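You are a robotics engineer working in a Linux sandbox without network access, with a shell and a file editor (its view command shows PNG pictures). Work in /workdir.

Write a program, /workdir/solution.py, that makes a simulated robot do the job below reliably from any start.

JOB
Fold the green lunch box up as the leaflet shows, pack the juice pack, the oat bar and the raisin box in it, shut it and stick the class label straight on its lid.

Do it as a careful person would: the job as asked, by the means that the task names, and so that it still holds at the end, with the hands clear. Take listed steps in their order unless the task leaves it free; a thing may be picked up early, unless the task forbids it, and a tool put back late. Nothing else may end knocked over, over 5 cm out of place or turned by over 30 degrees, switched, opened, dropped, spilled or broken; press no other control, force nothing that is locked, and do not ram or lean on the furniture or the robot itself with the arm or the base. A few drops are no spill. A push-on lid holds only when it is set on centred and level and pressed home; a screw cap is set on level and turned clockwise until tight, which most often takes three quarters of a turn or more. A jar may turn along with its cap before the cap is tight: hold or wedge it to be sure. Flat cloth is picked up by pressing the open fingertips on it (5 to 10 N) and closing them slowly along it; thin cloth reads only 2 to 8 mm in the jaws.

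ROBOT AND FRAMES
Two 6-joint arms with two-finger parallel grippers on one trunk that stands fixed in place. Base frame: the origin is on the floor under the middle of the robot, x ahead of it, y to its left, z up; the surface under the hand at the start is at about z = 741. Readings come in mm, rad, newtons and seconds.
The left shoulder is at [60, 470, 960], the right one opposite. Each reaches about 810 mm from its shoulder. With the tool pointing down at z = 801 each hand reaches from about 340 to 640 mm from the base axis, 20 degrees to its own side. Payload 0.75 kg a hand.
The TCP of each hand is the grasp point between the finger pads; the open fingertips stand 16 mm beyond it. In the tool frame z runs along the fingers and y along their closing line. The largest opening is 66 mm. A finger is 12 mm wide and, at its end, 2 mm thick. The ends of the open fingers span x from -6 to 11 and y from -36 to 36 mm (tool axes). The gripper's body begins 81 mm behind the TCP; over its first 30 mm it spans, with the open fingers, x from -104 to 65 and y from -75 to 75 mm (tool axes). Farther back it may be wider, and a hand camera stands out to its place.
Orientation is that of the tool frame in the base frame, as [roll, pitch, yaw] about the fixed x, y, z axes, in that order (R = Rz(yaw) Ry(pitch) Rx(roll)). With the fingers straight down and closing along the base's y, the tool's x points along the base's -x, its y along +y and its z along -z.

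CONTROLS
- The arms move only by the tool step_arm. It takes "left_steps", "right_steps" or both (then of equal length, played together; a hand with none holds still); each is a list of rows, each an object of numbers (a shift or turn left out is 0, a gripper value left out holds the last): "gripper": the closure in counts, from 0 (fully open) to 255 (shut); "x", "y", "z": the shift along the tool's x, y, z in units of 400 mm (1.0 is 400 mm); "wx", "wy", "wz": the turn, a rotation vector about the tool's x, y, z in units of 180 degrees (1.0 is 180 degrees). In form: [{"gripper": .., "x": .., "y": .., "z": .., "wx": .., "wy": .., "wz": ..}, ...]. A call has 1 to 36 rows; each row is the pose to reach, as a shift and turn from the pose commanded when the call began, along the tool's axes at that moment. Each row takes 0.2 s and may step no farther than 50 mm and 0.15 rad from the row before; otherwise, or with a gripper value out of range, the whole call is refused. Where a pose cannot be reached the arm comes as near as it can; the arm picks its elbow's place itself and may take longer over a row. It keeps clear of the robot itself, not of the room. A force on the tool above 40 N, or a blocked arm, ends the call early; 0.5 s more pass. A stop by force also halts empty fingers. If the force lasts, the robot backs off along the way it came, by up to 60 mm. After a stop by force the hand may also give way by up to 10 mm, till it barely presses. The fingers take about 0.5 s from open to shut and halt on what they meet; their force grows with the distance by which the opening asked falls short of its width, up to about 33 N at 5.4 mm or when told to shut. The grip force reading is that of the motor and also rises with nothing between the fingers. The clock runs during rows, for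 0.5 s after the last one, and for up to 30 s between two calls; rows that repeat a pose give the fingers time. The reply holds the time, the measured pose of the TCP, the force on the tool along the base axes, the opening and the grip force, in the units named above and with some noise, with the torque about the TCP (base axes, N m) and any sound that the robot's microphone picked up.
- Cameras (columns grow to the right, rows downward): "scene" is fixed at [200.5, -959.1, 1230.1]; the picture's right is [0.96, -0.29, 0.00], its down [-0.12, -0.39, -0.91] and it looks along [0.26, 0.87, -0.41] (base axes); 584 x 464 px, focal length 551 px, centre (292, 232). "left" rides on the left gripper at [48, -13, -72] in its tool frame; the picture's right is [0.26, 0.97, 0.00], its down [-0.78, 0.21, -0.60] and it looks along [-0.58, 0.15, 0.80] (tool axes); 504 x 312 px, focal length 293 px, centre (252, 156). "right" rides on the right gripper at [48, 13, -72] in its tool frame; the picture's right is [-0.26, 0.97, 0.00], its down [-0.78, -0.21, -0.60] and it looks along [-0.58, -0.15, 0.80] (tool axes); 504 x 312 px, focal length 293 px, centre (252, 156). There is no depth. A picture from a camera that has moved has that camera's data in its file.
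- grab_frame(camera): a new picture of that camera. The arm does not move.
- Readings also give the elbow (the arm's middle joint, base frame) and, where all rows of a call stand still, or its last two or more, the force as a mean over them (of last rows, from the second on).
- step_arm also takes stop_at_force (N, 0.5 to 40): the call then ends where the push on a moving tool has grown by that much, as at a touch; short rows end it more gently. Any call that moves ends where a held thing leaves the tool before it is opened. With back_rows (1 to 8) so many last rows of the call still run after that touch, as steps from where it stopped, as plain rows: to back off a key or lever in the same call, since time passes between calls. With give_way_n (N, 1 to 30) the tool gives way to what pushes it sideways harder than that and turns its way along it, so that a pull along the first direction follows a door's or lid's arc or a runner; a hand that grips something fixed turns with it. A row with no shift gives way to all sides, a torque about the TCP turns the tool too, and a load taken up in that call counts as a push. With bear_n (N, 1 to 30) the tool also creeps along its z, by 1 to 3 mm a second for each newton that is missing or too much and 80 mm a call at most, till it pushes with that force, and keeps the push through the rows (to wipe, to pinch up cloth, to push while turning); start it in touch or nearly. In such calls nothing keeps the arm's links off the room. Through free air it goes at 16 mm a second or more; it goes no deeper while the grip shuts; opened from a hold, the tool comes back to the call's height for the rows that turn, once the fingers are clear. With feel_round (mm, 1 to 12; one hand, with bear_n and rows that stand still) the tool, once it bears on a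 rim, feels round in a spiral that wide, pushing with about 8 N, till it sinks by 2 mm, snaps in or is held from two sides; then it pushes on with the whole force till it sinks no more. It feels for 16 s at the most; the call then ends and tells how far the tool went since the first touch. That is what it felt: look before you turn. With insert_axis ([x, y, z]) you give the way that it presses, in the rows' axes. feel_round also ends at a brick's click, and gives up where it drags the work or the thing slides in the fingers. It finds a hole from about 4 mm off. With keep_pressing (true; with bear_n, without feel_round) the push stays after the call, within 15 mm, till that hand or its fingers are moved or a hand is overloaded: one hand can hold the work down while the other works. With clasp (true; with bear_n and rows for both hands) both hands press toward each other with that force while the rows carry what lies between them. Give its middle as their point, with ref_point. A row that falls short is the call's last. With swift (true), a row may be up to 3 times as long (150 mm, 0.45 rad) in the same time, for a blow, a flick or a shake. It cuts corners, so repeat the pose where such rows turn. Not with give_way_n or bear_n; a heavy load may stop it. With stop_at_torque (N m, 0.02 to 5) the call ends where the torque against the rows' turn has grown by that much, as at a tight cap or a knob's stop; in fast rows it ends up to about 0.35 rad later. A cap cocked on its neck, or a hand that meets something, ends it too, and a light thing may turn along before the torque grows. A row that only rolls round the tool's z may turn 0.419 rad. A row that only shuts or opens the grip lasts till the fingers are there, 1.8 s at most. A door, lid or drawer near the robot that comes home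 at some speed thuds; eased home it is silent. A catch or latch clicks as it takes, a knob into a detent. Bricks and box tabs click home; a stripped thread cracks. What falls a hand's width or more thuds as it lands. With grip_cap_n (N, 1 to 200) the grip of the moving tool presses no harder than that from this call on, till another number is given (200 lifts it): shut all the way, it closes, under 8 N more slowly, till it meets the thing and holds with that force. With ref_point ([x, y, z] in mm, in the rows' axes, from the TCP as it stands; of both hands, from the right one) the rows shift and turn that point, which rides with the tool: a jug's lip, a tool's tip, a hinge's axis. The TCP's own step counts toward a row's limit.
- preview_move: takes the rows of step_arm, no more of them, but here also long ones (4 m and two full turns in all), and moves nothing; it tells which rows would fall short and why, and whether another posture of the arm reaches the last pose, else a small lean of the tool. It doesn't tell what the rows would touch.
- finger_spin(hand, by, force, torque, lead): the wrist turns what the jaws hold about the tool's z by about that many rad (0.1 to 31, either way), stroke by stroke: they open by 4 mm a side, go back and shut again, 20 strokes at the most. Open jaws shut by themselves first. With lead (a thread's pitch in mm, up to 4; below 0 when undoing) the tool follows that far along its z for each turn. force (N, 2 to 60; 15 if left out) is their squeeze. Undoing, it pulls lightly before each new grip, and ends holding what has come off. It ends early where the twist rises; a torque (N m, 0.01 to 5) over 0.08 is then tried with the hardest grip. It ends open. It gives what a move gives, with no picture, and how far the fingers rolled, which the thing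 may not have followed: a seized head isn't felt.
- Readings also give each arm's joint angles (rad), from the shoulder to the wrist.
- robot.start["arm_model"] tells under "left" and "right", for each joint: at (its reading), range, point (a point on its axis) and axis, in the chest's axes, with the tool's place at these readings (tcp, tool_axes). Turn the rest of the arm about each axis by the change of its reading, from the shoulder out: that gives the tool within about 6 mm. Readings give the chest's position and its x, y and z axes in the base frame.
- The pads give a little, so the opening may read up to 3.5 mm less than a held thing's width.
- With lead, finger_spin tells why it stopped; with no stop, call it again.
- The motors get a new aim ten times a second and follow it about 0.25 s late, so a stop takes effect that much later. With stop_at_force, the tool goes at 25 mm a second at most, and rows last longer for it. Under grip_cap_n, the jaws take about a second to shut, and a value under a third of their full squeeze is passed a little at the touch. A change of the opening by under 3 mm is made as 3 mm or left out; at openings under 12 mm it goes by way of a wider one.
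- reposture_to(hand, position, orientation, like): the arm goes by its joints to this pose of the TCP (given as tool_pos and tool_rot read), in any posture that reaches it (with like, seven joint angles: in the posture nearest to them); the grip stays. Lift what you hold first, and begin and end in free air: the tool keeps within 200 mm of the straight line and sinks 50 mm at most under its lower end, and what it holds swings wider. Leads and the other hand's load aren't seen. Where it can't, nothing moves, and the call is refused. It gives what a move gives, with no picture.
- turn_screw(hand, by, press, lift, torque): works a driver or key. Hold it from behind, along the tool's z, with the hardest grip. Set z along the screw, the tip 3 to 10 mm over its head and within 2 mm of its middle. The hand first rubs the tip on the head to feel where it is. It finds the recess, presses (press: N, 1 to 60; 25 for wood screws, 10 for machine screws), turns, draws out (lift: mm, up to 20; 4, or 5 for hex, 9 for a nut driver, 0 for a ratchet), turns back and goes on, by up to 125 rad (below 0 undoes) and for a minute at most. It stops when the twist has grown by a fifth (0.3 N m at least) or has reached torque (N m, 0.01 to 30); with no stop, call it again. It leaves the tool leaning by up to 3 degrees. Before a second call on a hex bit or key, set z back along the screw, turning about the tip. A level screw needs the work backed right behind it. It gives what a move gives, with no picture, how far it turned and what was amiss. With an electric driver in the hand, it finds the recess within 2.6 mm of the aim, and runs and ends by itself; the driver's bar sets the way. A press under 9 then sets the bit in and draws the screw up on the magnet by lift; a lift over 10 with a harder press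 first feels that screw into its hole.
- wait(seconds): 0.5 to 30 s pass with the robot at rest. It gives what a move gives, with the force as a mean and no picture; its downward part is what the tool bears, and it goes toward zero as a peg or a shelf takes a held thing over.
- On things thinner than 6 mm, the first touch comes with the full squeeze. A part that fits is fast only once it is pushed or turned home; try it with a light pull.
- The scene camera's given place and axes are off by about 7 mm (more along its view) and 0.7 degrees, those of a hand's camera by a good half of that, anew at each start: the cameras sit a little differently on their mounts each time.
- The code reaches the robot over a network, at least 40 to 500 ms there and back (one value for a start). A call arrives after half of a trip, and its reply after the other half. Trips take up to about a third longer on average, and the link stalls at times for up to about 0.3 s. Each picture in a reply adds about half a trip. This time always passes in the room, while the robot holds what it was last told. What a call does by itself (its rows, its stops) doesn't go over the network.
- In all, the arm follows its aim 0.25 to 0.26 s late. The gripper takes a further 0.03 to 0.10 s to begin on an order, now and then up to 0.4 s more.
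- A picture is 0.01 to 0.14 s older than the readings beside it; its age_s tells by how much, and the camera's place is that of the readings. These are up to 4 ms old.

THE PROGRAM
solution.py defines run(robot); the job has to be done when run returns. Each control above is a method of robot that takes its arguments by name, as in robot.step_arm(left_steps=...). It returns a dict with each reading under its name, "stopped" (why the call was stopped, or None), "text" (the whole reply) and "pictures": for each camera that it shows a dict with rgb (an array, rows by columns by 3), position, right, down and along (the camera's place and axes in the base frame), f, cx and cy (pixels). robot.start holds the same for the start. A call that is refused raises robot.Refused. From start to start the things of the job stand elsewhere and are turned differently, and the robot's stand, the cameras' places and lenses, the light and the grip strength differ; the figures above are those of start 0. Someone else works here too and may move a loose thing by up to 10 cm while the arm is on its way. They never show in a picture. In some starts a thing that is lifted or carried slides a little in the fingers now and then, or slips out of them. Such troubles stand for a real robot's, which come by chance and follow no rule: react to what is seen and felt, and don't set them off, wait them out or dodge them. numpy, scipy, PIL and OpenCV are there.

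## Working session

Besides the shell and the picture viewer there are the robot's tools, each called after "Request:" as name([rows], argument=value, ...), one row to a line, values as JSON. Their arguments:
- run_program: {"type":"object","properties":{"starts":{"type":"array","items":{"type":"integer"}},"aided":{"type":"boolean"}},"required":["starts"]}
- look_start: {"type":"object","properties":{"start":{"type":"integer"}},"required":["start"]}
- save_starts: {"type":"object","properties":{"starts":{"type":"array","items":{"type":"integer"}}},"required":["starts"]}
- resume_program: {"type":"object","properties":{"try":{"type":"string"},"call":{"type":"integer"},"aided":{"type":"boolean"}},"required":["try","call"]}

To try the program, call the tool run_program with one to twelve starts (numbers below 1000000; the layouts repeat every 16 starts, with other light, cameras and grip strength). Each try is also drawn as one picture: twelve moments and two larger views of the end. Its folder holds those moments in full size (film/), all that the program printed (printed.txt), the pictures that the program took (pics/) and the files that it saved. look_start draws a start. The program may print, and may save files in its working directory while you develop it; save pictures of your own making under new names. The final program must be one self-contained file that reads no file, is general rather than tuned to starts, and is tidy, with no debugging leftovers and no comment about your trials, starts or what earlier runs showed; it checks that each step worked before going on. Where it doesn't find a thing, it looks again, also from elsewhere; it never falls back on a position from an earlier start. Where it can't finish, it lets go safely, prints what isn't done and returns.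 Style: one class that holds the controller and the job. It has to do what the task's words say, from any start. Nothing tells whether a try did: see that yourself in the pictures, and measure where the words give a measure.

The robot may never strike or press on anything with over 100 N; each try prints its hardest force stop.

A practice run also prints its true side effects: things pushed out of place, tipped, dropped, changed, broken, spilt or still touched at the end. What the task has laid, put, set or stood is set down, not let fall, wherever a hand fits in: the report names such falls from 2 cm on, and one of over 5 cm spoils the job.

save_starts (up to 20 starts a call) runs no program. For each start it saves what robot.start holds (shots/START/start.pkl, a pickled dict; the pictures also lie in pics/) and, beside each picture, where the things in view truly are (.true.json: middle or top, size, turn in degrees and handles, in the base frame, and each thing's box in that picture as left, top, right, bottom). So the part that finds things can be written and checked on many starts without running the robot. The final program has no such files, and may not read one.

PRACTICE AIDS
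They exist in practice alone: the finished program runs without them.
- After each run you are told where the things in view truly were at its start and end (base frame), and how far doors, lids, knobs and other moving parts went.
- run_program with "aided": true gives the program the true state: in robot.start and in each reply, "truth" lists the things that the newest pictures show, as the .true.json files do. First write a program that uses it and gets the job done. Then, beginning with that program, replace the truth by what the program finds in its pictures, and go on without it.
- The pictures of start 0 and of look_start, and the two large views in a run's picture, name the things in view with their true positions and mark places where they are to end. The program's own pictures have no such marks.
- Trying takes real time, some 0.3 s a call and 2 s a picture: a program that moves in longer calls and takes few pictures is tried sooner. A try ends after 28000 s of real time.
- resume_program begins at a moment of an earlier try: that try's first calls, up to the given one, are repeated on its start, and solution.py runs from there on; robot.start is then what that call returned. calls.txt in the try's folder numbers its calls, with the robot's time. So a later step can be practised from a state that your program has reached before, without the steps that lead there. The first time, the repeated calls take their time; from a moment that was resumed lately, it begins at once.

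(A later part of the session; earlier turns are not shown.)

View /tmp/m.png

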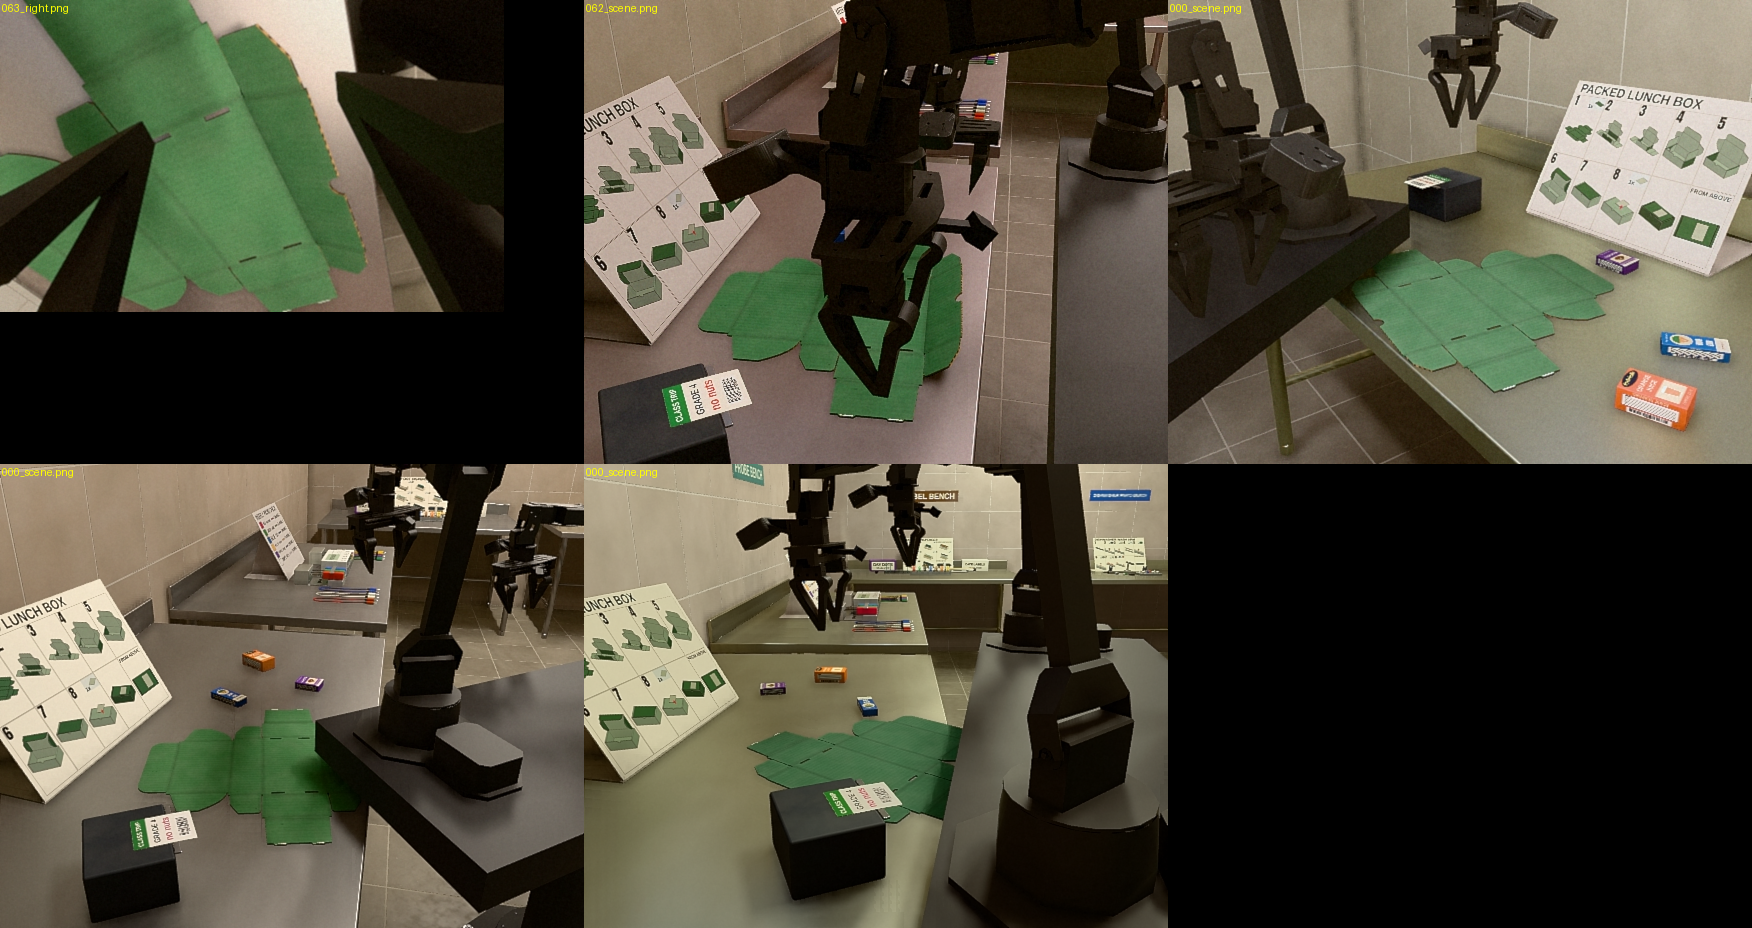

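```bash
cd /workdir; cat dev/hull.py; sed -n 1,25p dev/fit1.py; python dev/hull.py; head -5 runs/022_start11/calls.txt; ls runs/022_start11
```

```text
import sys,glob; sys.path.insert(0,'/workdir/dev')
from lib0 import *
log=pickle.load(open(glob.glob('/workdir/runs/010*/log.pkl')[0],'rb'))
dq={'left':np.radians([-0.75,0.22,-0.06,2.96,0.52,-1.52]),'right':np.radians([-0.08,-0.4,0.19,0.02,0.74,1.28])}
def true(L,h): return fk(h,ik(h,A(*L[h+'_tool_pos']),rpy(L[h+'_tool_rot']),joints(L,h))+dq[h])
V=[]
for e in log:
    if e['tag'] not in('hull','shut'): continue
    L=e['L'];p=e['pic'];pr,Rr=true(L,'right');pl,Rl=true(L,'left');Rm=rpy(L['right_tool_rot'])
    Rc=Rr@Rm.T@np.array([p['right'],p['down'],p['along']]).T;c=pr+Rr@(Rm.T@(p['position']-L['right_tool_pos'])+[0,3.9,0])
    V.append((p,Rl.T@Rc,Rl.T@(c-pl),e['tag']))
ims=[]
for tag,ax in (('hull',0),('hull',1),('shut',0)):
    p,Rc,c,_=max([v for v in V if v[3]==tag],key=lambda v:abs(v[2][ax])/np.linalg.norm(v[2][:2])+(v[2][ax]>0)*.02);print(c)
    K=np.array([[291,0,251.5],[0,291,155.5],[0,0,1]]);S=np.array([[1/2.5,0,-125],[0,1/2.5,-190],[0,0,1]])
    o=np.zeros(3);o[1]=33*np.sign(c[1])*ax
    im=cv2.warpPerspective(p['rgb'],K@Rc.T@np.c_[np.eye(3)[1-ax],[0,0,1],o-c]@S,(560,560),flags=cv2.WARP_INVERSE_MAP|cv2.INTER_CUBIC)
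    im=(255*(im/255.)**.55).astype(np.uint8)
    for v in range(-120,81,20): x=int((v+125)*2.5);im[::4,x]=(0,255,255);cv2.putText(im,str(v),(x-10,555),0,.35,(0,0,255))
    for v in range(-180,21,20): y=int((v+190)*2.5);im[y,::4]=(0,255,255);cv2.putText(im,str(v),(0,y),0,.35,(0,0,255))
    ims.append(im)
cv2.imwrite('/tmp/m.png',np.hstack(ims)[...,::-1])
import sys; sys.path.insert(0,'/workdir/dev')
from fit0 import *
from scipy.optimize import least_squares
np.set_printoptions(precision=2)
half=np.array([(0,-101),(5.5,-102.5),(9.5,-106.5),(11,-112.2),(96.5,-112.2),(96.5,-110.3),(120,-109),(146,-96),(146,-61.5),(141,-56.5),(96.5,-57),(96.5,-55.5),(158.5,-54),(158.5,-50.5),(221,-49),(221,49),(158.5,50.5),(158.5,54),(96.5,55.5),(96.5,57),(141,56.5),(146,61.5),(146,96),(120,109),(96.5,110.3),(96.5,113.5),(88.5,113.5),(88.5,115.5),(102,119.5),(113,127.5),(123,138.5),(137,160),(137,193.5),(88.5,212),(88.5,219),(83.7,219),(83.7,254),(78.5,266.5),(66,272),(0,272)])
slot=np.array([(89.5,17),(89.5,39),(95.5,39),(95.5,17)],float)
out=pickle.load(open('/tmp/poses.pkl','rb'))
def match2(p,occ,Rc,c,X,N):
    u,z=proj(p,Rc,c,X); T=np.cross([0,0,1],N); t=proj(p,Rc,c,X+T*.1)[0]-u; t/=np.linalg.norm(t,axis=1)[:,None]+1e-12
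    n=np.c_[t[:,1],-t[:,0]]; n*=np.sign(((proj(p,Rc,c,X+N*.1)[0]-u)*n).sum(1))[:,None]
    G=green(p['rgb'])[1]
    s=np.arange(-5,5.01,.25); U=u[:,None]+n[:,None]*s[None,:,None]
    g=map_coordinates(G,[U[...,1],U[...,0]],order=1,cval=0); o=map_coordinates(occ,[U[...,1],U[...,0]],order=0,cval=1)
    a=g[:,:6].mean(1); b=np.maximum(g[:,-6:].mean(1),-.1*a); ok=(o.max(1)==0)&(a>15)&(b<.1*a)&(z>30)
    pos=-5.125+.25*np.clip((g-b[:,None])/(a-b+1e-6)[:,None],0,1).sum(1)
    return ok&(abs(pos)<3),u+n*pos[:,None],n
def samp(half,slot,cnt=None):
    X=[];N=[];C=[];k=0
    for p in polys(half,slot):
        for a,b in zip(p,np.roll(p,-1,0)):
            l=np.linalg.norm(b-a); n=cnt[k] if cnt else (0 if l<7.5 else int(l//4)); C.append(n);k+=1;t=(b-a)/l
            for f in (np.arange(n)+1)/(n+1): X.append(a+(b-a)*f);N.append([t[1],-t[0]])
    return np.c_[X,np.zeros(len(X))],np.c_[N,np.zeros(len(X))],C
X,N,C=samp(half,slot)
v0=np.r_[half.ravel(),slot.ravel()];nv=len(v0)
[ 248.2   39.6 -133.3]
[ -48.8  247.  -133.1]
[ 248.2   39.6 -133.3]
1 1.1 s reposture_to
2 2.9 s reposture_to
3 6.7 s step_arm
4 9.6 s step_arm
5 11.2 s step_arm
calls.txt
film
film.png
log.pkl
out.txt
pics
printed.txt
solution.py
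```

View /tmp/m.png

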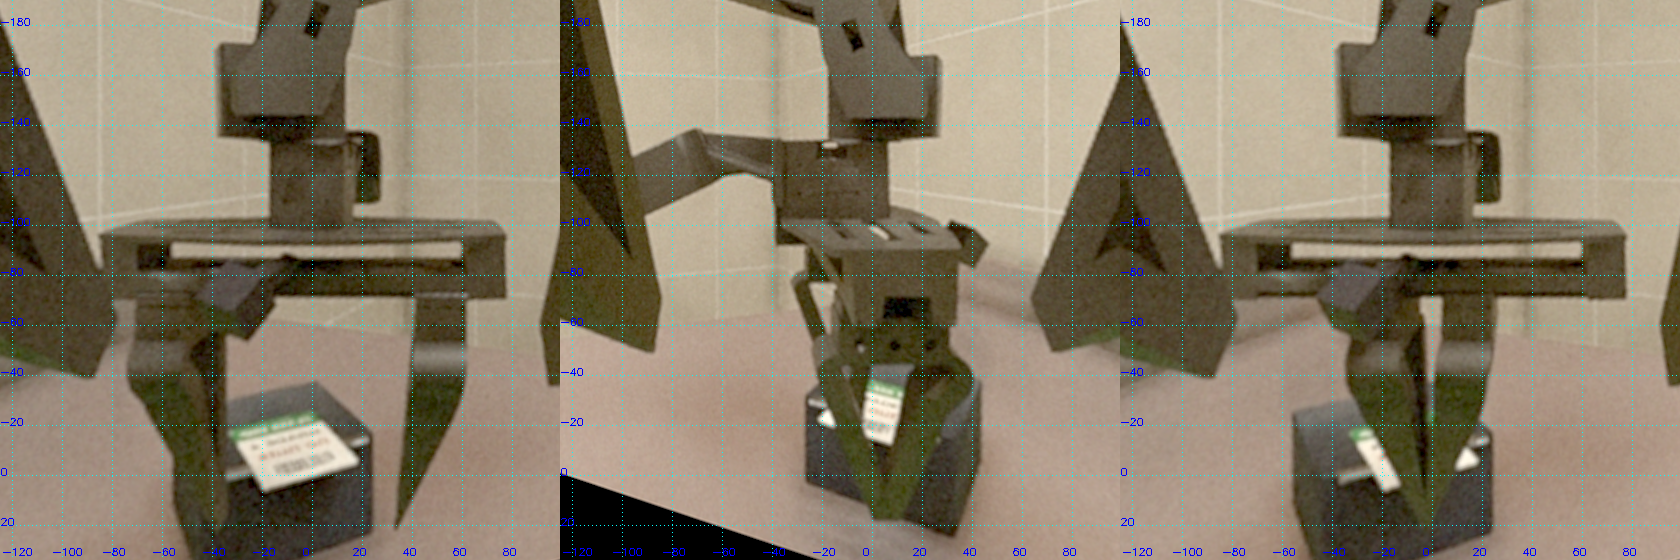

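```bash
mkdir -p /workdir/dev/src && cd /workdir/dev/src && cat > 00_head.py <<'EOF'
"""Folds the lunch box, packs it, shuts it and labels it.

Lengths are in mm, joint angles in rad, all other angles in degrees; poses are 4x4 matrices.
The box frame lies under the middle of the floor: x along the long side, y toward the lid, z up.
"""
import itertools
from types import SimpleNamespace

import cv2
import numpy as np
from numpy.linalg import inv, norm
from scipy.optimize import least_squares
from scipy.spatial import ConvexHull, cKDTree
from scipy.spatial.transform import Rotation

X, Y, Z = np.eye(3)
ORIGIN = np.zeros(3)


def vec(*values):
    return np.array(values, float)


def unit(v):
    return v / np.maximum(norm(v, axis=-1, keepdims=True), 1e-12)


def sin(degrees):
    return np.sin(np.radians(degrees))


def cos(degrees):
    return np.cos(np.radians(degrees))


def wrap(angle, period=360):
    return (angle + period / 2) % period - period / 2


def bearing(v):
    return np.degrees(np.arctan2(v[1], v[0]))


def shift(v):
    pose = np.eye(4)
    pose[:3, 3] = v
    return pose


def turn(axis, degrees=1.0, about=ORIGIN):
    pose = np.eye(4)
    pose[:3, :3] = cv2.Rodrigues(np.radians(degrees) * axis)[0]
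    pose[:3, 3] = about - pose[:3, :3] @ about
    return pose


def frame(origin, z, y):
    """The pose with this origin and z axis whose y axis is as near to y as can be."""
    z = unit(z)
    y = unit(y - z * (y @ z))
    pose = shift(origin)
    pose[:3, :3] = np.c_[np.cross(y, z), y, z]
    return pose


def apply(pose, points):
    return points @ pose[:3, :3].T + pose[:3, 3]


def turn_between(a, b):
    """Rotation vector (degrees, in the axes of a) that takes pose a to pose b."""
    return np.degrees(cv2.Rodrigues(a[:3, :3].T @ b[:3, :3])[0].ravel())


def blend(a, b, share):
    pose = a @ turn(turn_between(a, b), share)
    pose[:3, 3] += share * (b[:3, 3] - a[:3, 3])
    return pose


def corners(xs, ys, zs):
    return np.array(list(itertools.product(xs, ys, zs)), float)


def spread(low, high, spacing):
    return np.linspace(low, high, int(np.ceil(abs(high - low) / spacing)) + 1)


def solid(points, spacing=12.0):
    """A convex body: its corners, its bounding planes and a cloud of points on its surface."""
    hull = ConvexHull(points)
    cloud = []
    for a, b, c in points[hull.simplices]:
        n = int(np.ceil(max(norm(b - a), norm(c - a), norm(c - b)) / spacing))
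        i, j = np.triu_indices(n + 1)
        cloud.append(a + np.outer(i, b - a) / n + np.outer(n - j, c - a) / n)
    cloud = np.vstack([points] + cloud)
    kept = np.unique(np.round(cloud / (0.7 * spacing)), axis=0, return_index=True)[1]
    return SimpleNamespace(corners=points, planes=np.unique(hull.equations.round(3), axis=0), cloud=cloud[kept])


def choices(**options):
    """All combinations of the options, those of the earliest values first."""
    picks = sorted(itertools.product(*(range(len(v)) for v in options.values())), key=sum)
    return [{name: values[i] for (name, values), i in zip(options.items(), pick)} for pick in picks]


# The arms.
HANDS = ('left', 'right')
SHOULDER = {'left': vec(60.1, 470, 960.1), 'right': vec(60.1, -470, 960.1)}
JOINT_SIGN = {'left': vec(-1, 1, 1, -1, 1, -1), 'right': np.ones(6)}
UPPER_ARM, ELBOW_OFFSET, FOREARM, HAND = 305.8, 0.1962, 300.0, 199.8
JOINT_LOW = vec(-2.2, -1.7, 0.42, -2.98, -1.77, -2.98)
JOINT_HIGH = vec(2.2, 1.2, 3.0, 2.98, 2.15, 2.98)
OPEN = 66.0
TIP = vec(2.5, 0, 16)

# The blank, lying flat: panel -> (parent, direction away from the crease, crease's distance, outline for x >= 0).
CARD = 3.0
MIDDLE_PANELS = {
    'floor': (None, Y, 0, [(97, -54), (97, 54)]),
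    'front': ('floor', -Y, 54, [(0, -101), (5.5, -102.5), (9.5, -106.5), (11, -112.7), (96.5, -112.7), (96.5, -54)]),
    'back': ('floor', Y, 54, [(96.5, 54), (96.5, 113.3)]),
    'lid': ('back', Y, 112, [(88.5, 112), (88.5, 218.5)]),
    'flap': ('lid', Y, 216.5, [(82.8, 216.5), (82.6, 254.1), (77, 264.9), (65.8, 271.3)]),
}
SIDE_PANELS = {
    'front ear': ('front', X, 95, [(95, -110.6), (120.7, -109.1), (145.7, -95), (145.8, -61.5), (141, -56.7), (95, -58.1)]),
    'back ear': ('back', X, 95, [(95, 58.1), (141, 56.7), (145.8, 61.5), (145.7, 95), (120.7, 109.1), (95, 110.6)]),
    'outer': ('floor', X, 98.2, [(98.2, -56), (158, -55.3), (158, 55.3), (98.2, 56)]),
    'top': ('outer', X, 156.2, [(156.2, -51.5), (163, -51.3), (163, 51.3), (156.2, 51.5)]),
    'inner': ('top', X, 163, [(163, -51.3), (221, -48.2), (221, 48.2), (163, 51.3)]),
    'wing': ('lid', X, 87, [(87, 115.1), (102.1, 120.5), (112.3, 128), (122.8, 139), (136.9, 160.6), (136.9, 194.8), (87, 212.7)]),
}
SIDES = {'left': -1, 'right': 1}

# The food: size, and the hue (0 to 180) of the wrapper.
FOOD = {'juice pack': (vec(45, 78, 30), 10), 'oat bar': (vec(32, 84, 17), 107), 'raisin box': (vec(42, 60, 18), 138)}

# The estimate: the box's place on the table, its creases, then a block of errors for each camera.
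BOX_X, BOX_Y, TABLE, YAW, TIPPED = range(5)
CREASES = slice(5, 21)
BLOCK = {'left': 21, 'right': 34, 'scene': 47}
STATES = 60


class Setback(Exception):
    """A step did not go as it should."""


class LunchBoxJob:
    """The controller of both arms, what is known of the scene, and the steps of the job."""

    def __init__(self, robot):
        self.robot = robot
        self.reply = robot.start
        self.random = np.random.default_rng(0)
        self.aim = {hand: self.read_joints(hand) for hand in HANDS}
        self.command = {hand: self.read_pose(hand) for hand in HANDS}
        self.friction = {hand: np.zeros(6) for hand in HANDS}
        self.opening = {hand: OPEN for hand in HANDS}
        self.hand = 'left'
        self.build_robot()
        self.build_blank()
        self.things = {}
        self.state = np.zeros(STATES)
        self.state[TABLE] = 741
        arm = [2.0] * 6 + [0.4] * 3 + [3.0] * 3 + [0.7]
        scene = [1e-3] * 6 + [0.7] * 3 + [6.0, 6.0, 12.0, 0.7]
        self.covariance = np.diag(np.r_[30, 30, 8, 8, 0.01, [0.3] * 16, arm, arm, scene] ** 2)

EOF
cat > 10_arm.py <<'EOF'
    # ---- Kinematics and motion ----

    @staticmethod
    def links(hand, q):
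        """Poses of the waist, upper arm, forearm, rolled forearm, wrist and tool."""
        q = np.degrees(q)
        offset = np.degrees(ELBOW_OFFSET)
        waist = shift(SHOULDER[hand]) @ turn(Z, q[0])
        upper = waist @ turn(Y, q[1] + offset)
        fore = upper @ shift(UPPER_ARM * Z) @ turn(Y, q[2] - offset)
        rolled = fore @ shift(FOREARM * Z) @ turn(Z, q[3])
        wrist = rolled @ turn(Y, q[4])
        return waist, upper, fore, rolled, wrist, wrist @ shift(HAND * Z) @ turn(Z, q[5])

    def forward(self, hand, q):
        return self.links(hand, q)[-1]

    @staticmethod
    def inverse(hand, poses, bend):
        """Joint angles for each pose, with the wrist bent down (bend = 1) or up (-1)."""
        poses = np.asarray(poses)
        w = poses[:, :3, 3] - HAND * poses[:, :3, 2] - SHOULDER[hand]
        waist = np.arctan2(w[:, 1], w[:, 0])
        elbow = np.arccos(np.clip(((w ** 2).sum(1) - UPPER_ARM ** 2 - FOREARM ** 2) / (2 * UPPER_ARM * FOREARM), -1, 1))
        shoulder = (np.arctan2(norm(w[:, :2], axis=1), w[:, 2])
                    - np.arctan2(FOREARM * np.sin(elbow), UPPER_ARM + FOREARM * np.cos(elbow)))
        m = Rotation.from_euler('ZY', np.c_[waist, shoulder + elbow]).inv().as_matrix() @ poses[:, :3, :3]
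        return np.c_[waist, shoulder - ELBOW_OFFSET, elbow + ELBOW_OFFSET,
                     np.arctan2(bend * m[:, 1, 2], bend * m[:, 0, 2]),
                     bend * np.arccos(np.clip(m[:, 2, 2], -1, 1)),
                     np.arctan2(bend * m[:, 2, 1], -bend * m[:, 2, 0])]

    @staticmethod
    def joint_room(qs):
        """How far (rad) a run of postures keeps from the joints' ends and from a straight wrist."""
        if len(qs) > 1 and np.abs(np.diff(qs, axis=0)).max() > 0.8:
            return -1.0
        return min((qs - JOINT_LOW).min(), (JOINT_HIGH - qs).min(), np.abs(qs[:, 4]).min() - 0.2)

    @staticmethod
    def lag(q, direction):
        """How far the soft joints stay behind their aim, by friction and by the arm's weight."""
        _, upper, fore, rolled, _, tool = LunchBoxJob.links('left', np.r_[0, q[1:]])
        hand = np.cross(tool[:3, :3] @ vec(-10, 0, 85), -0.00736 * Z)
        elbow = hand[1] + 0.01128 * (rolled[0, 3] - fore[0, 3])
        shoulder = elbow + 0.0207 * (fore[0, 3] - upper[0, 3])
        sag = vec(0, 2.89 * shoulder, 2.03 * elbow, 15 * hand @ fore[:3, 2], 10 * hand @ rolled[:3, 1], 40 * hand @ tool[:3, 2])
        return (direction * vec(2.5, 3.6 + 1.5 * abs(shoulder), 5.5, 2.5, 4, 2.5) - sag) / 1000

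    def offsets(self, hand):
        """The true joint angles less their readings."""
        return np.radians(self.state[BLOCK[hand]:BLOCK[hand] + 6])

    def read_pose(self, hand):
        pose = shift(self.reply[hand + '_tool_pos'])
        pose[:3, :3] = Rotation.from_euler('xyz', self.reply[hand + '_tool_rot']).as_matrix()
        return pose

    def read_joints(self, hand):
        return np.delete(np.array(self.reply[hand + '_joint angles'], float), 2) * JOINT_SIGN[hand]

    def posture(self, hand):
        return self.read_joints(hand) + self.offsets(hand)

    def tool(self):
        """Where the working hand truly is."""
        return self.forward(self.hand, self.posture(self.hand))

    def width(self):
        return self.reply[self.hand + '_gripper_width']

    def reposture(self, hand, q):
        pose = self.forward(hand, q)
        self.reply = self.robot.reposture_to(
            hand=hand, position=pose[:3, 3].tolist(), like=np.insert(q * JOINT_SIGN[hand], 2, 0).tolist(),
            orientation=Rotation.from_matrix(pose[:3, :3]).as_euler('xyz').tolist())
        self.command[hand], self.aim[hand] = pose, self.read_joints(hand)

    def drive(self, hand, qs, openings, **options):
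        """Runs a hand through postures (as read), one a row, aiming ahead by the joints' lag."""
        poses = []
        for q in qs:
            self.friction[hand] = np.clip(self.friction[hand] + (q - self.aim[hand]) / 0.001, -1, 1)
            self.aim[hand] = q
            poses.append(self.forward(hand, q + self.lag(q, self.friction[hand])))
        for first in range(0, len(poses), 36):
            base, rows = self.command[hand], []
            for pose, opening in zip(poses[first:first + 36], openings[first:]):
                values = np.r_[apply(inv(base), pose[:3, 3]) / 400, turn_between(base, pose) / 180,
                               np.clip(255 * (1 - opening / OPEN), 0, 255)]
                rows.append(dict(zip(('x', 'y', 'z', 'wx', 'wy', 'wz', 'gripper'), values.tolist())))
            self.reply = self.robot.step_arm(**{hand + '_steps': rows}, **options)
            self.command[hand], self.opening[hand] = pose, opening
            if self.reply['stopped']:
                self.command[hand], self.aim[hand] = self.read_pose(hand), self.read_joints(hand)
                raise Setback(self.reply['stopped'])

    @staticmethod
    def rows(waypoints, stride=32.0, swing=6.0):
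        """Cuts the way between (pose, opening) waypoints into rows; the first waypoint is left out."""
        poses, openings = [], []
        for (a, wide_a), (b, wide_b) in zip(waypoints, waypoints[1:]):
            n = int(np.ceil(max(norm(b[:3, 3] - a[:3, 3]) / stride, norm(turn_between(a, b)) / swing,
                                abs(wide_b - wide_a) / min(stride, 22), 0.01)))
            for share in np.arange(1, n + 1) / n:
                poses.append(blend(a, b, share))
                openings.append(wide_a + share * (wide_b - wide_a))
        return poses, openings

    def move(self, waypoints, stride=32.0, swing=6.0, dwell=0, **options):
        """Moves the working hand through (true pose, opening) waypoints in straight lines."""
        hand = self.hand
        q = self.aim[hand] + self.offsets(hand)
        poses, openings = self.rows([(self.forward(hand, q), self.opening[hand])] + list(waypoints), stride, swing)
        qs = self.inverse(hand, poses + poses[-1:] * dwell, np.sign(q[4])) - self.offsets(hand)
        if self.joint_room(np.vstack([self.aim[hand], qs])) < -0.1:
            raise Setback('the hand cannot follow the way')
        self.drive(hand, qs, openings + openings[-1:] * dwell, **options)

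    def settle(self, waypoint, tolerance=1.0):
        """Takes out what is left of the servo error at a waypoint in free air."""
        for _ in range(4):
            if np.abs(apply(self.tool(), TIP) - apply(waypoint[0], TIP)).max() < tolerance:
                return
            self.aim[self.hand] = self.read_joints(self.hand)
            self.move([waypoint])

EOF
cat > 20_world.py <<'EOF'
    # ---- The shapes of the robot, the box and the other things ----

    def build_robot(self):
        finger = np.vstack([corners((-2.4, 7.4), (0, 2), (16,)), corners((-26, 38), (5, 27), (-42, -70))])
        self.fingers = {side: solid(finger * vec(1, side, 1)) for side in (-1, 1)}
        self.gripper = [solid(corners((-22, 28), (-75, 75), (-100, -68))),
                        solid(corners((-40, 30), (-32, 32), (-200, -95))),
                        solid(np.array([(x, y, z) for y in (-24, 24) for x, z in
                                        ((-40, -136), (-40, -118), (-63, -96), (-105, -113), (-94, -138))], float))]
        self.lens = {hand: solid(corners((33, 65), (y - 14, y + 14), (-92, -64))) for hand, y in zip(HANDS, (-13, 13))}
        self.upper_arm = solid(corners((-65, 35), (-40, 40), (0, UPPER_ARM + 25)), 25)
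        self.forearm = solid(corners((-28, 28), (-36, 36), (-FOREARM, 22)), 25)
        self.plate = solid(corners((-100, 172), (-592, 592), (790, 836)), 18)
        self.pedestal = solid(corners((-75, 75), (-75, 75), (-125, 20)), 25)

    def build_blank(self):
        self.panels = {}
        for name, (parent, out, distance, half) in MIDDLE_PANELS.items():
            self.add_panel(name, parent, out, distance, half + [(-x, y) for x, y in half[::-1] if x])
        for side, sign in SIDES.items():
            for name, (parent, out, distance, outline) in SIDE_PANELS.items():
                parent = parent if parent in MIDDLE_PANELS else f'{side} {parent}'
                self.add_panel(f'{side} {name}', parent, sign * out, distance, [(sign * x, y) for x, y in outline[::sign]])
        for name, panel in self.panels.items():
            joined = [other for key, other in self.panels.items() if key == panel.parent or other.parent == name]
            panel.cut = np.array([all(cv2.pointPolygonTest(other.outline, tuple(point[:2]), False) < 0 for other in joined)
                                  for point in panel.rim + 2.5 * panel.outward])

    def add_panel(self, name, parent, out, distance, outline):
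        flat = np.c_[outline, np.zeros(len(outline))]
        rim, outward = [], []
        for a, b in zip(flat, np.roll(flat, -1, axis=0)):
            for share in spread(0, 1, 5 / norm(b - a))[1:-1]:
                rim.append(a + share * (b - a))
                outward.append(np.cross(unit(b - a), Z))
        index = CREASES.start + len(self.panels) - 1
        self.panels[name] = SimpleNamespace(
            parent=parent, index=index, chain=self.panels[parent].chain + [index] if parent else [],
            out=out, axis=np.cross(out, Z), pivot=out * distance + CARD / 2 * Z, length=(flat @ out).max() - distance,
            outline=np.float32(outline), rim=np.array(rim), outward=np.array(outward),
            body=solid(np.vstack([flat, flat + CARD * Z]), 10))

    def angle(self, name):
        return self.state[self.panels[name].index]

    def bent(self, angles):
        """The estimate with some creases at other angles."""
        state = self.state.copy()
        for name, angle in angles.items():
            state[self.panels[name].index] = angle
        return state

    def panel_poses(self, state=None):
        """For each panel, the pose that takes it from the flat blank to where it is."""
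        state = self.state if state is None else state
        poses = {}
        for name, panel in self.panels.items():
            if panel.parent:
                poses[name] = poses[panel.parent] @ turn(panel.axis, state[panel.index], panel.pivot)
            else:
                poses[name] = self.footing(state) @ turn(-X, state[TIPPED], self.panels['back'].pivot)
        return poses

    def footing(self, state=None):
        """The box frame as it is with the floor on the table."""
        state = self.state if state is None else state
        return shift(state[:3]) @ turn(Z, state[YAW])

    def box_bodies(self, state=None, without=()):
        return [(self.panels[name].body, pose) for name, pose in self.panel_poses(state).items() if name not in without]

    def arm_bodies(self, hand, q, opening=None):
        """The lens, the gripper and the arm, and with an opening the fingers too."""
        _, upper, _, rolled, _, tool = self.links(hand, q)
        bodies = [(body, tool) for body in [self.lens[hand]] + self.gripper] + [(self.forearm, rolled), (self.upper_arm, upper)]
        if opening is not None:
            bodies += [(body, tool @ shift(side * opening / 2 * Y)) for side, body in self.fingers.items()]
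        return bodies

    def room_bodies(self, without=()):
        """The robot's stand and all things but the box."""
        return [(self.plate, np.eye(4))] + [(thing.body, thing.pose) for name, thing in self.things.items() if name not in without]

    @staticmethod
    def cloud(bodies):
        return np.vstack([apply(pose, body.cloud) for body, pose in bodies])

    @staticmethod
    def gap(bodies, points, enough=30.0):
        """The least distance, up to enough, from the points to the bodies; below zero inside them."""
        for body, pose in bodies:
            local = (points - pose[:3, 3]) @ pose[:3, :3]
            near = local[((local > body.corners.min(0) - abs(enough)) & (local < body.corners.max(0) + abs(enough))).all(1)]
            if len(near):
                enough = min(enough, (near @ body.planes[:, :3].T + body.planes[:, 3]).max(1).min())
        return enough

    @staticmethod
    def hidden(eye, points, bodies, margin=0.0):
        """Which of the points lie behind one of the bodies, grown by a margin."""
        result = np.zeros(len(points), bool)
        for body, pose in bodies:
            normals = body.planes[:, :3] @ pose[:3, :3].T
            height = (normals @ (eye - pose[:3, 3]) + body.planes[:, 3] - margin)[:, None]
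            rate = normals @ (points - eye).T
            crossing = -height / np.where(rate == 0, 1e-9, rate)
            enter = np.where(rate < 0, crossing, 0).max(0, initial=0)
            result |= enter < np.where(rate >= 0, crossing, 1).min(0, initial=1)
        return result

EOF
cd /workdir; python - <<'EOF'
import pickle,numpy as np,cv2
# colour statistics
ims=[]
for i in (0,5,7,10,11,13):
    s=pickle.load(open(f'shots/{i}/start.pkl','rb'))
    p=s['pictures']['scene']; 
    if i==0: print(p.keys(), s.keys())
    f=cv2.GaussianBlur(p['rgb'].astype(np.float32),(0,0),.7)
    R,G,B=f[...,0],f[...,1],f[...,2]
    g=np.minimum(G-R,2.5*(G-B))/(G+8)
    ims.append(cv2.applyColorMap(np.uint8(np.clip((g+.2)/1.0,0,1)*255),cv2.COLORMAP_JET))
cv2.imwrite('/tmp/m.png',np.vstack([np.hstack(ims[:3]),np.hstack(ims[3:])]))
EOF
```

```text
dict_keys(['position', 'right', 'down', 'along', 'f', 'cx', 'cy', 'age_s', 'rgb']) dict_keys(['stopped', 'text', 't', 'left_tool_pos', 'left_tool_rot', 'left_contact_force', 'left_torque', 'left_gripper_width', 'left_gripper_force', 'left_joint angles', 'left_elbow', 'right_tool_pos', 'right_tool_rot', 'right_contact_force', 'right_torque', 'right_gripper_width', 'right_gripper_force', 'right_joint angles', 'right_elbow', 'chest position', 'chest axes', 'pictures', 'arm_model'])
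```

View /tmp/m.png

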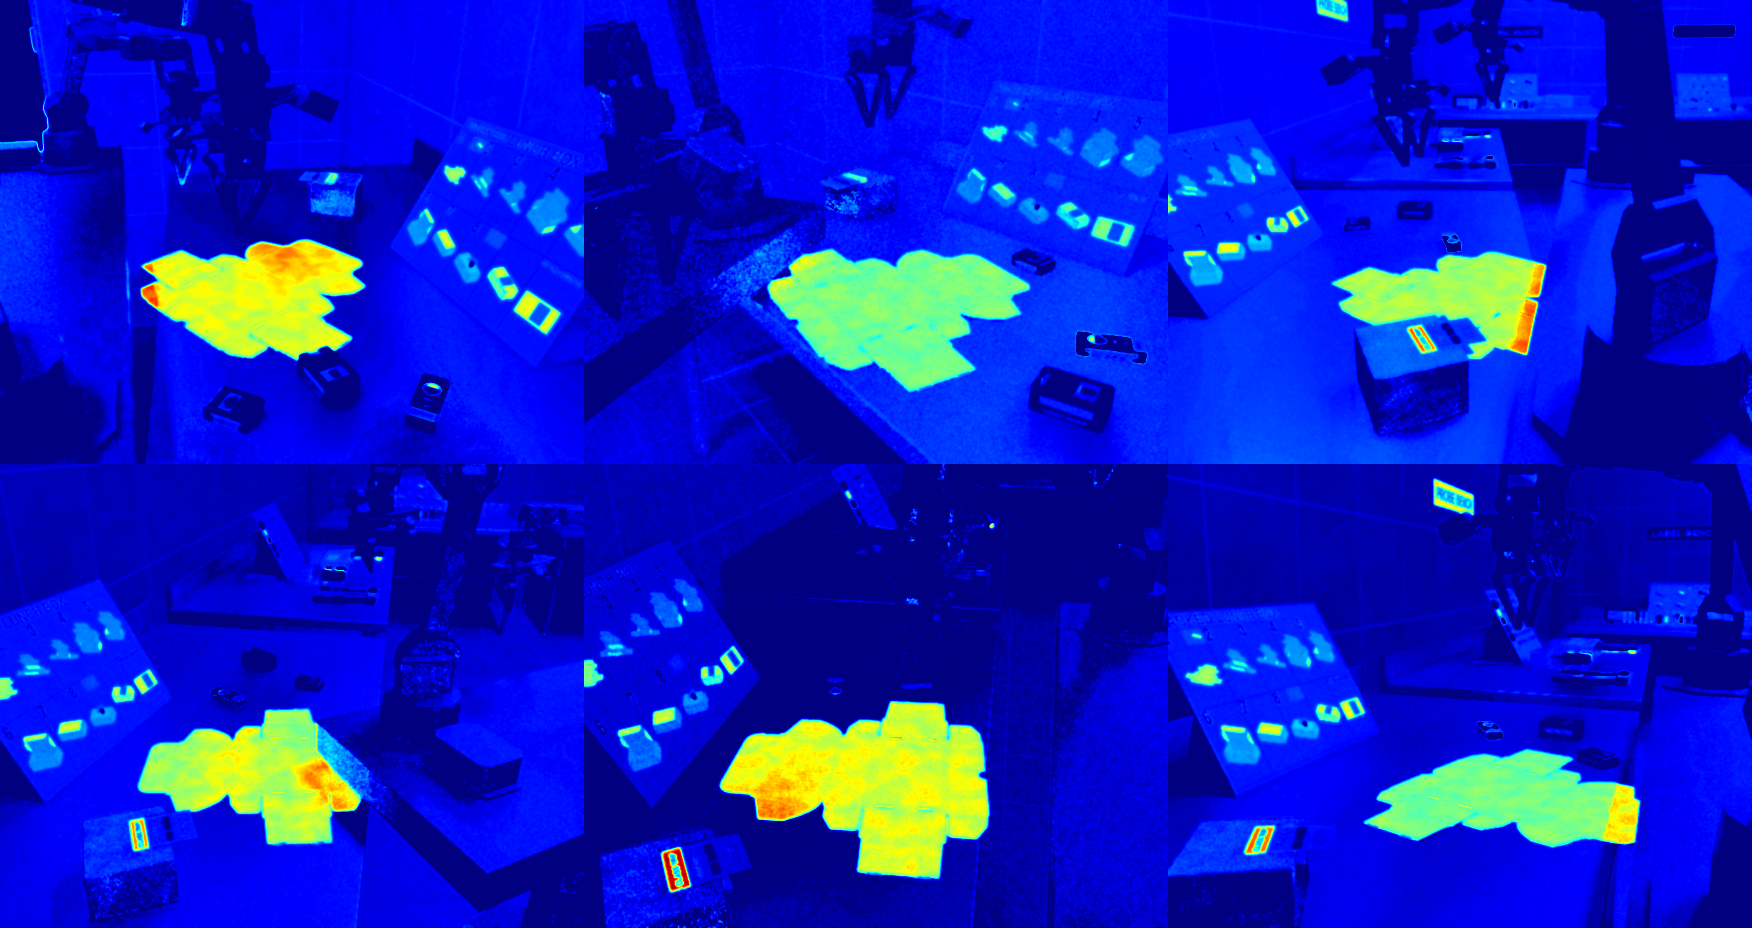

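```bash
cd /workdir/dev/src && cat > 30_sight.py <<'EOF'
    # ---- Seeing: one Kalman estimate of the box, the joint offsets and the cameras' mounts ----

    def snap(self, camera):
        return self.prepare(camera, self.robot.grab_frame(camera=camera)['pictures'][camera])

    def prepare(self, camera, picture):
        """A picture with its colours balanced, and what is needed to draw the scene into it."""
        rgb = cv2.GaussianBlur(np.float32(picture['rgb']), (0, 0), 0.7)
        grey = rgb[(rgb.min(2) > 50) & (rgb.max(2) < 245) & (rgb[..., 1] < 1.12 * rgb[..., 0]) & (rgb.min(2) > 0.6 * rgb.max(2))]
        if len(grey) > 10000:
            self.casts[camera].append(np.median(grey / grey[:, 1:2], axis=0))
        rgb /= np.median(self.casts[camera] or [np.ones(3)], axis=0)
        red, green, blue = np.moveaxis(rgb, 2, 0)
        excess = np.minimum(green - red, 3 * (green - blue))
        card = np.clip((excess / (green + 8) - 0.06) / 0.28, 0, 1)
        mount = frame(np.array(picture['position'], float), np.array(picture['along']), np.array(picture['down']))
        joints = {hand: self.read_joints(hand) for hand in HANDS}
        if camera in HANDS:
            mount = self.mounts.setdefault(camera, inv(self.read_pose(camera)) @ mount)
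        return SimpleNamespace(
            camera=camera, rgb=rgb, excess=excess, card=card, mount=mount, joints=joints, jitter=np.zeros(6),
            vote=(2 * card - 1) * np.clip((rgb.max(2) - 30) / 25, 0, 1), focal=picture['f'],
            centre=vec(picture['cx'], picture['cy']) - 0.5, widths={hand: self.reply[hand + '_gripper_width'] for hand in HANDS})

    def eye(self, view, state=None):
        """The camera's true pose and focal length."""
        errors = (self.state if state is None else state)[BLOCK[view.camera]:][:13]
        mount = errors[6:12] + view.jitter
        pose = view.mount @ shift(mount[3:]) @ turn(mount[:3])
        if view.camera in HANDS:
            pose = self.forward(view.camera, view.joints[view.camera] + np.radians(errors[:6])) @ pose
        return pose, view.focal * (1 + errors[12] / 100)

    def project(self, view, points, state=None):
        pose, focal = self.eye(view, state)
        local = (points - pose[:3, 3]) @ pose[:3, :3]
        return view.centre + focal * local[..., :2] / np.maximum(local[..., 2:], 1.0)

    def on_level(self, view, pixels, height):
        """The points at this height that the pixels show."""
        pose, focal = self.eye(view)
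        rays = np.insert((pixels - view.centre) / focal, 2, 1, axis=-1) @ pose[:3, :3].T
        return pose[:3, 3] + rays * (height - pose[2, 3]) / np.minimum(rays[..., 2:], -1e-3)

    @staticmethod
    def sample(image, pixels):
        pixels = np.float32(pixels)
        return cv2.remap(image, pixels[..., 0], pixels[..., 1], cv2.INTER_LINEAR)

    @staticmethod
    def in_picture(view, pixels, border=4):
        return ((pixels > border) & (pixels < np.array(view.card.shape[::-1]) - 1 - border)).all(-1)

    def screened(self, view, points, state=None, without=()):
        """Which points the robot or the other things may hide in this view."""
        state = self.state if state is None else state
        eye = self.eye(view, state)[0][:3, 3]
        result = self.hidden(eye, points, self.room_bodies(without), 4)
        for hand in HANDS:
            q = view.joints[hand] + np.radians(state[BLOCK[hand]:][:6])
            bodies = self.arm_bodies(hand, q, view.widths[hand])
            if hand == view.camera:
                result |= self.hidden(eye, points, bodies[-2:], 2.5)
            else:
                result |= self.hidden(eye, points, bodies + [(self.pedestal, shift(SHOULDER[hand]))], 8)
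        return result

    def edges(self, view, state, names):
        """Points on the visible rims of the panels' green faces, with their pixels and normals in the picture."""
        eye = self.eye(view, state)[0][:3, 3]
        poses = self.panel_poses(state)
        parts = []
        for name in names:
            panel, pose = self.panels[name], poses[name]
            inside = apply(inv(pose), eye)[2] > CARD / 2
            used = panel.cut | (not inside and abs(state[panel.index]) > 45) & (panel.outward @ panel.out < -0.99)
            outward = panel.outward[used] @ pose[:3, :3].T
            moved_by = np.zeros((used.sum(), STATES))
            moved_by[:, list(range(CREASES.start)) + panel.chain] = 1
            parts.append((apply(pose, panel.rim[used] + inside * CARD * Z), outward, np.cross(outward, pose[:3, 2]), moved_by))
        points, outward, along, moved_by = (np.vstack(part) for part in zip(*parts))
        pixels, inner, ahead = self.project(view, np.array([points, points - 25 * outward, points + along]), state)
        normals = unit(ahead - pixels)[:, ::-1] * (1, -1)
        depth = ((pixels - inner) * normals).sum(1)
        normals *= np.sign(depth)[:, None]
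        kept = np.flatnonzero(self.in_picture(view, pixels) & (np.abs(depth) > 3) & (norm(points - eye, axis=1) > 45))
        both = np.vstack([points[kept], points[kept] - outward[kept] * 75 / np.abs(depth[kept, None])])
        covered = self.hidden(eye, both + 0.5 * unit(eye - both), self.box_bodies(state)).reshape(2, -1).any(0)
        kept = kept[~covered & ~self.screened(view, points[kept], state)]
        weights = np.minimum(1, norm(ahead - pixels, axis=1))
        return points[kept], pixels[kept], normals[kept], weights[kept], moved_by[kept]

    def silhouette(self, view, state):
        mask = np.zeros(view.card.shape, np.uint8)
        for body, pose in self.box_bodies(state):
            pixels = np.clip(self.project(view, apply(pose, body.corners), state), -4000, 4000)
            cv2.fillConvexPoly(mask, cv2.convexHull(np.int32(np.round(4 * pixels))), 1, shift=2)
        return mask

    def match(self, view, pixels, normals, scale):
        """How far along each normal the green ends, and how clearly."""
        steps = np.arange(-8, 9)
        lines = pixels[:, None] + scale * steps[:, None] * normals[:, None]
        card = self.sample(view.card, lines)
        drop = (card[:, :-3] + card[:, 1:-2] - card[:, 2:-1] - card[:, 3:]) / 2 * self.in_picture(view, lines[:, 3:], 0)
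        places = steps[1:-2] + 0.5
        if scale > 1:
            drop *= self.sample(view.vote, lines)[:, 3:] < -0.5
        best = (drop / (1 + (places / 5) ** 2)).argmax(1)
        offsets = places[best]
        if scale == 1:
            fall = np.maximum(-np.diff(self.sample(view.excess, lines)), 1e-3) ** 2
            fall *= np.abs(steps[1:] - 0.5 - offsets[:, None]) <= 2
            offsets = (fall * (steps[1:] - 0.5)).sum(1) / fall.sum(1)
        return scale * offsets, drop[np.arange(len(best)), best]

    def twists(self, view, state):
        """For each entry of the estimate and of the view's jitter, the motion (turn, shift) that it stands for."""
        twists = np.zeros((STATES + 6, 6))

        def about(axis, point):
            return np.radians(np.r_[axis, np.cross(point, axis)])

        twists[:3, 3:] = np.eye(3)
        twists[YAW] = about(Z, state[:3])
        for name, pose in self.panel_poses(state).items():
            panel, way = (self.panels['back'], -1) if name == 'floor' else (self.panels[name], 1)
            twists[self.panels[name].index] = about(way * pose[:3, :3] @ panel.axis, apply(pose, panel.pivot))
        first, pose = BLOCK[view.camera], self.eye(view, state)[0]
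        if view.camera in HANDS:
            links = self.links(view.camera, view.joints[view.camera] + np.radians(state[first:first + 6]))
            twists[first:first + 6] = [about(link[:3, axis], link[:3, 3]) for link, axis in zip(links, (2, 1, 1, 2, 1, 2))]
        twists[first + 6:first + 9] = [about(axis, pose[:3, 3]) for axis in pose[:3, :3].T]
        twists[first + 9:first + 12, 3:] = pose[:3, :3].T
        twists[STATES:] = twists[first + 6:first + 12]
        return twists

    def residuals(self, view, state, names, scale):
        """The misfit of the box's edges in pixels, their weights, and how the estimate moves them."""
        points, pixels, normals, weights, moved_by = self.edges(view, state, names)
        if not len(points):
            return np.zeros(0), np.zeros(0), np.zeros((0, STATES + 6))
        offsets, clearness = self.match(view, pixels, normals, scale)
        weights = weights * (clearness > (0.5 if scale > 1 else 0.2))
        if scale > 1:
            weights *= self.sample(self.silhouette(view, state), (pixels + (8 + scale) * normals)[None])[0] == 0
        pose, focal = self.eye(view, state)
        slant = ((pixels - view.centre) * normals).sum(1)
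        pull = np.c_[focal * normals, -slant] @ pose[:3, :3].T / ((points - pose[:3, 3]) @ pose[:3, 2])[:, None]
        moved_by[:, CREASES.stop:] = -1
        slopes = np.c_[np.cross(points, pull), pull] @ self.twists(view, state).T * np.c_[moved_by, -np.ones((len(points), 6))]
        slopes[:, BLOCK[view.camera] + 12] = slant / 100
        return offsets, weights, slopes

    def fit(self, views, state, scales, names):
        """Refines a guess against the views, from coarse to fine, held by what was known before."""
        size = STATES + 6 * len(views)
        known = np.diag(np.r_[np.zeros(STATES), ([0.08] * 3 + [0.4] * 3) * len(views) ** 1] + 1e-9) ** 1
        known = np.diag(np.r_[np.zeros(STATES), np.tile([0.08] * 3 + [0.4] * 3, len(views)) ** -2.0])
        known[:STATES, :STATES] = inv(self.covariance)
        before, guess = (np.r_[values, np.zeros(size - STATES)] for values in (self.state, state))
        for scale in scales:
            parts = []
            for i, view in enumerate(views):
                own = STATES + 6 * i + np.arange(6)
                view.jitter = guess[own]
                offsets, weights, slopes = self.residuals(view, guess[:STATES], names, scale)
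                wide = np.zeros((len(offsets), size))
                wide[:, np.r_[:STATES, own]] = slopes
                parts.append((offsets, weights, wide))
            offsets, weights, slopes = (np.concatenate(part) for part in zip(*parts))
            step = np.zeros(size)
            for tolerance in (4, 2, 1, 1):
                trust = weights / (1 + ((offsets - slopes @ step) / (tolerance * scale)) ** 2) ** 2 / (1.5 * scale) ** 2
                information = known + slopes.T * trust @ slopes
                step = np.linalg.solve(information, slopes.T @ (trust * offsets) + known @ (before - guess))
            guess = guess + step
        return guess[:STATES], inv(information)[:STATES, :STATES]

    def agreement(self, view, state, names, tolerance=2.5):
        """The length of rim that should show, and how much of it does."""
        _, pixels, normals, weights, _ = self.edges(view, state, names)
        if not len(pixels):
            return np.zeros(2)
        offsets, clearness = self.match(view, pixels, normals, 1)
        return vec(weights.sum(), weights @ (np.clip(clearness / 0.25, 0, 1) * np.exp(-0.5 * (offsets / tolerance) ** 2)))

    def likeness(self, views, state):
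        """How well a guess explains the views, by area and by edges."""
        return sum((view.vote * self.silhouette(view, state)).sum() + self.agreement(view, state, self.panels) @ (-25, 60)
                   for view in views)

    def search(self, views, state, reach, yaws):
        """The place on the table, within reach of the guess, where the box covers most green."""
        state = state.copy()
        points = apply(inv(self.footing(state)), self.cloud(self.box_bodies(state)))
        points = points[self.random.choice(len(points), 300, replace=False)]
        for span, turns in ((reach, yaws), (reach / 8, np.arange(-8, 9, 2))):
            places = state[:3] + corners(*[np.linspace(-span, span, 25)] * 2, (0,))
            turns = state[YAW] + turns
            scores = np.array([sum(self.sample(view.vote, self.project(view, places[:, None] + apply(turn(Z, yaw), points))).sum(1)
                                   for view in views) for yaw in turns])
            i, j = np.unravel_index(scores.argmax(), scores.shape)
            state[:3], state[YAW] = places[j], turns[i]
        return state

    def direction(self, *names):
        """The change of the estimate in which these creases move together."""
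        return np.eye(STATES)[[self.panels[name].index for name in names]].sum(0)

    def loosen(self, slide=6.0, bend=2.0):
        """Allows for what a touch may have done to the box."""
        doubt = np.zeros(STATES)
        doubt[[BOX_X, BOX_Y, YAW]] = slide, slide, slide / 2
        doubt[TIPPED:CREASES.stop] = np.where(np.abs(self.state[TIPPED:CREASES.stop]) > 4, bend, bend / 2)
        self.covariance += np.diag(doubt ** 2)

    def observe(self, views, doubts=(), scales=(5, 2.5, 1, 1)):
        """Updates the estimate from the views. A doubt is (names of creases, lowest, highest angle) to scan over."""
        moving = {self.panels[name].index for names, _, _ in doubts for name in names}
        steady = [name for name, panel in self.panels.items() if not moving & set(panel.chain)]
        for names, _, _ in doubts:
            self.covariance += 20 ** 2 * np.outer(self.direction(*names), self.direction(*names))
        for lost in (False, True):
            state = self.state
            if lost:
                self.loosen(slide=40)
                state = self.search(views, state, 130, np.arange(-40, 41, 8))
            if doubts:
                state = self.fit(views, state, scales[:-1], steady)[0]
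            for names, low, high in list(doubts) * min(len(doubts), 2):
                change = self.direction(*names)
                guesses = [state + change * (angle - state[self.panels[names[0]].index]) for angle in spread(low, high, 3 / len(names))]
                state = max(guesses, key=lambda guess: self.likeness(views, guess))
            state, covariance = self.fit(views, state, scales, self.panels)
            expected, found = sum(self.agreement(view, state, self.panels) for view in views)
            self.quality = (expected, found)
            if found > max(0.6 * expected, 15):
                self.state, self.covariance = state, covariance
                return True
        return False

EOF
sed -i '/known = np.diag(np.r_\[np.zeros(STATES), (\[0.08\]/d' 30_sight.py
python - <<'EOF'
import re
p='/workdir/dev/src/00_head.py'; s=open(p).read()
s=s.replace("        self.things = {}\n","        self.things = {}\n        self.casts = {camera: [] for camera in BLOCK}\n        self.mounts = {}\n")
open(p,'w').write(s)
EOF
cd /workdir; python - <<'EOF'
import pickle,numpy as np,sys
sys.path.insert(0,'dev')
from lib0 import *
np.set_printoptions(precision=3,suppress=True)
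for i in (0,5,7,12):
    s=pickle.load(open(f'shots/{i}/start.pkl','rb'))
    for h in ('left','right'):
        p=s['pictures'][h]; R=rpy(s[h+'_tool_rot']); t=A(*s[h+'_tool_pos'])
        print(i,h,R.T@(p['position']-t),R.T@p['along'],R.T@p['down'],p['f'],p['cx'],p['rgb'].shape, fk(h,joints(s,h))[0]-t)
    print(s['pictures']['scene']['position'],s['pictures']['scene']['f'])
EOF
```

```text
0 left [ 48.658 -12.427 -73.32 ] [-0.578  0.153  0.802] [-0.775  0.206 -0.597] 292.6 252.0 (312, 504, 3) [-0.217 -0.126 -0.243]
0 right [ 47.459  12.466 -73.107] [-0.577 -0.153  0.802] [-0.775 -0.206 -0.597] 292.6 252.0 (312, 504, 3) [ 0.3   -0.277 -0.416]
[ 200.5 -959.1 1230.1] 551.2
5 left [ 48.482 -12.056 -73.053] [-0.577  0.152  0.802] [-0.775  0.206 -0.597] 292.6 252.0 (312, 504, 3) [0.397 0.04  0.095]
5 right [ 48.063  12.089 -72.989] [-0.576 -0.153  0.803] [-0.777 -0.204 -0.596] 292.6 252.0 (312, 504, 3) [-0.176  0.021  0.332]
[ 664.8 -334.6 1194.3] 616.9
7 left [ 48.559 -12.402 -73.158] [-0.578  0.152  0.802] [-0.775  0.205 -0.598] 292.6 252.0 (312, 504, 3) [ 0.241 -0.577  0.149]
7 right [ 48.108  12.309 -72.857] [-0.578 -0.153  0.801] [-0.775 -0.205 -0.598] 292.6 252.0 (312, 504, 3) [ 0.22  -0.318  0.328]
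[ 136.8  902.9 1140.7] 527.4
12 left [ 48.91  -12.693 -73.408] [-0.578  0.154  0.802] [-0.775  0.205 -0.598] 292.6 252.0 (312, 504, 3) [-0.643 -0.686 -0.374]
12 right [ 47.754  12.772 -73.006] [-0.576 -0.153  0.803] [-0.776 -0.206 -0.596] 292.6 252.0 (312, 504, 3) [ 0.21   0.102 -0.115]
[ 229.3 -783.8 1105.3] 637.4
```

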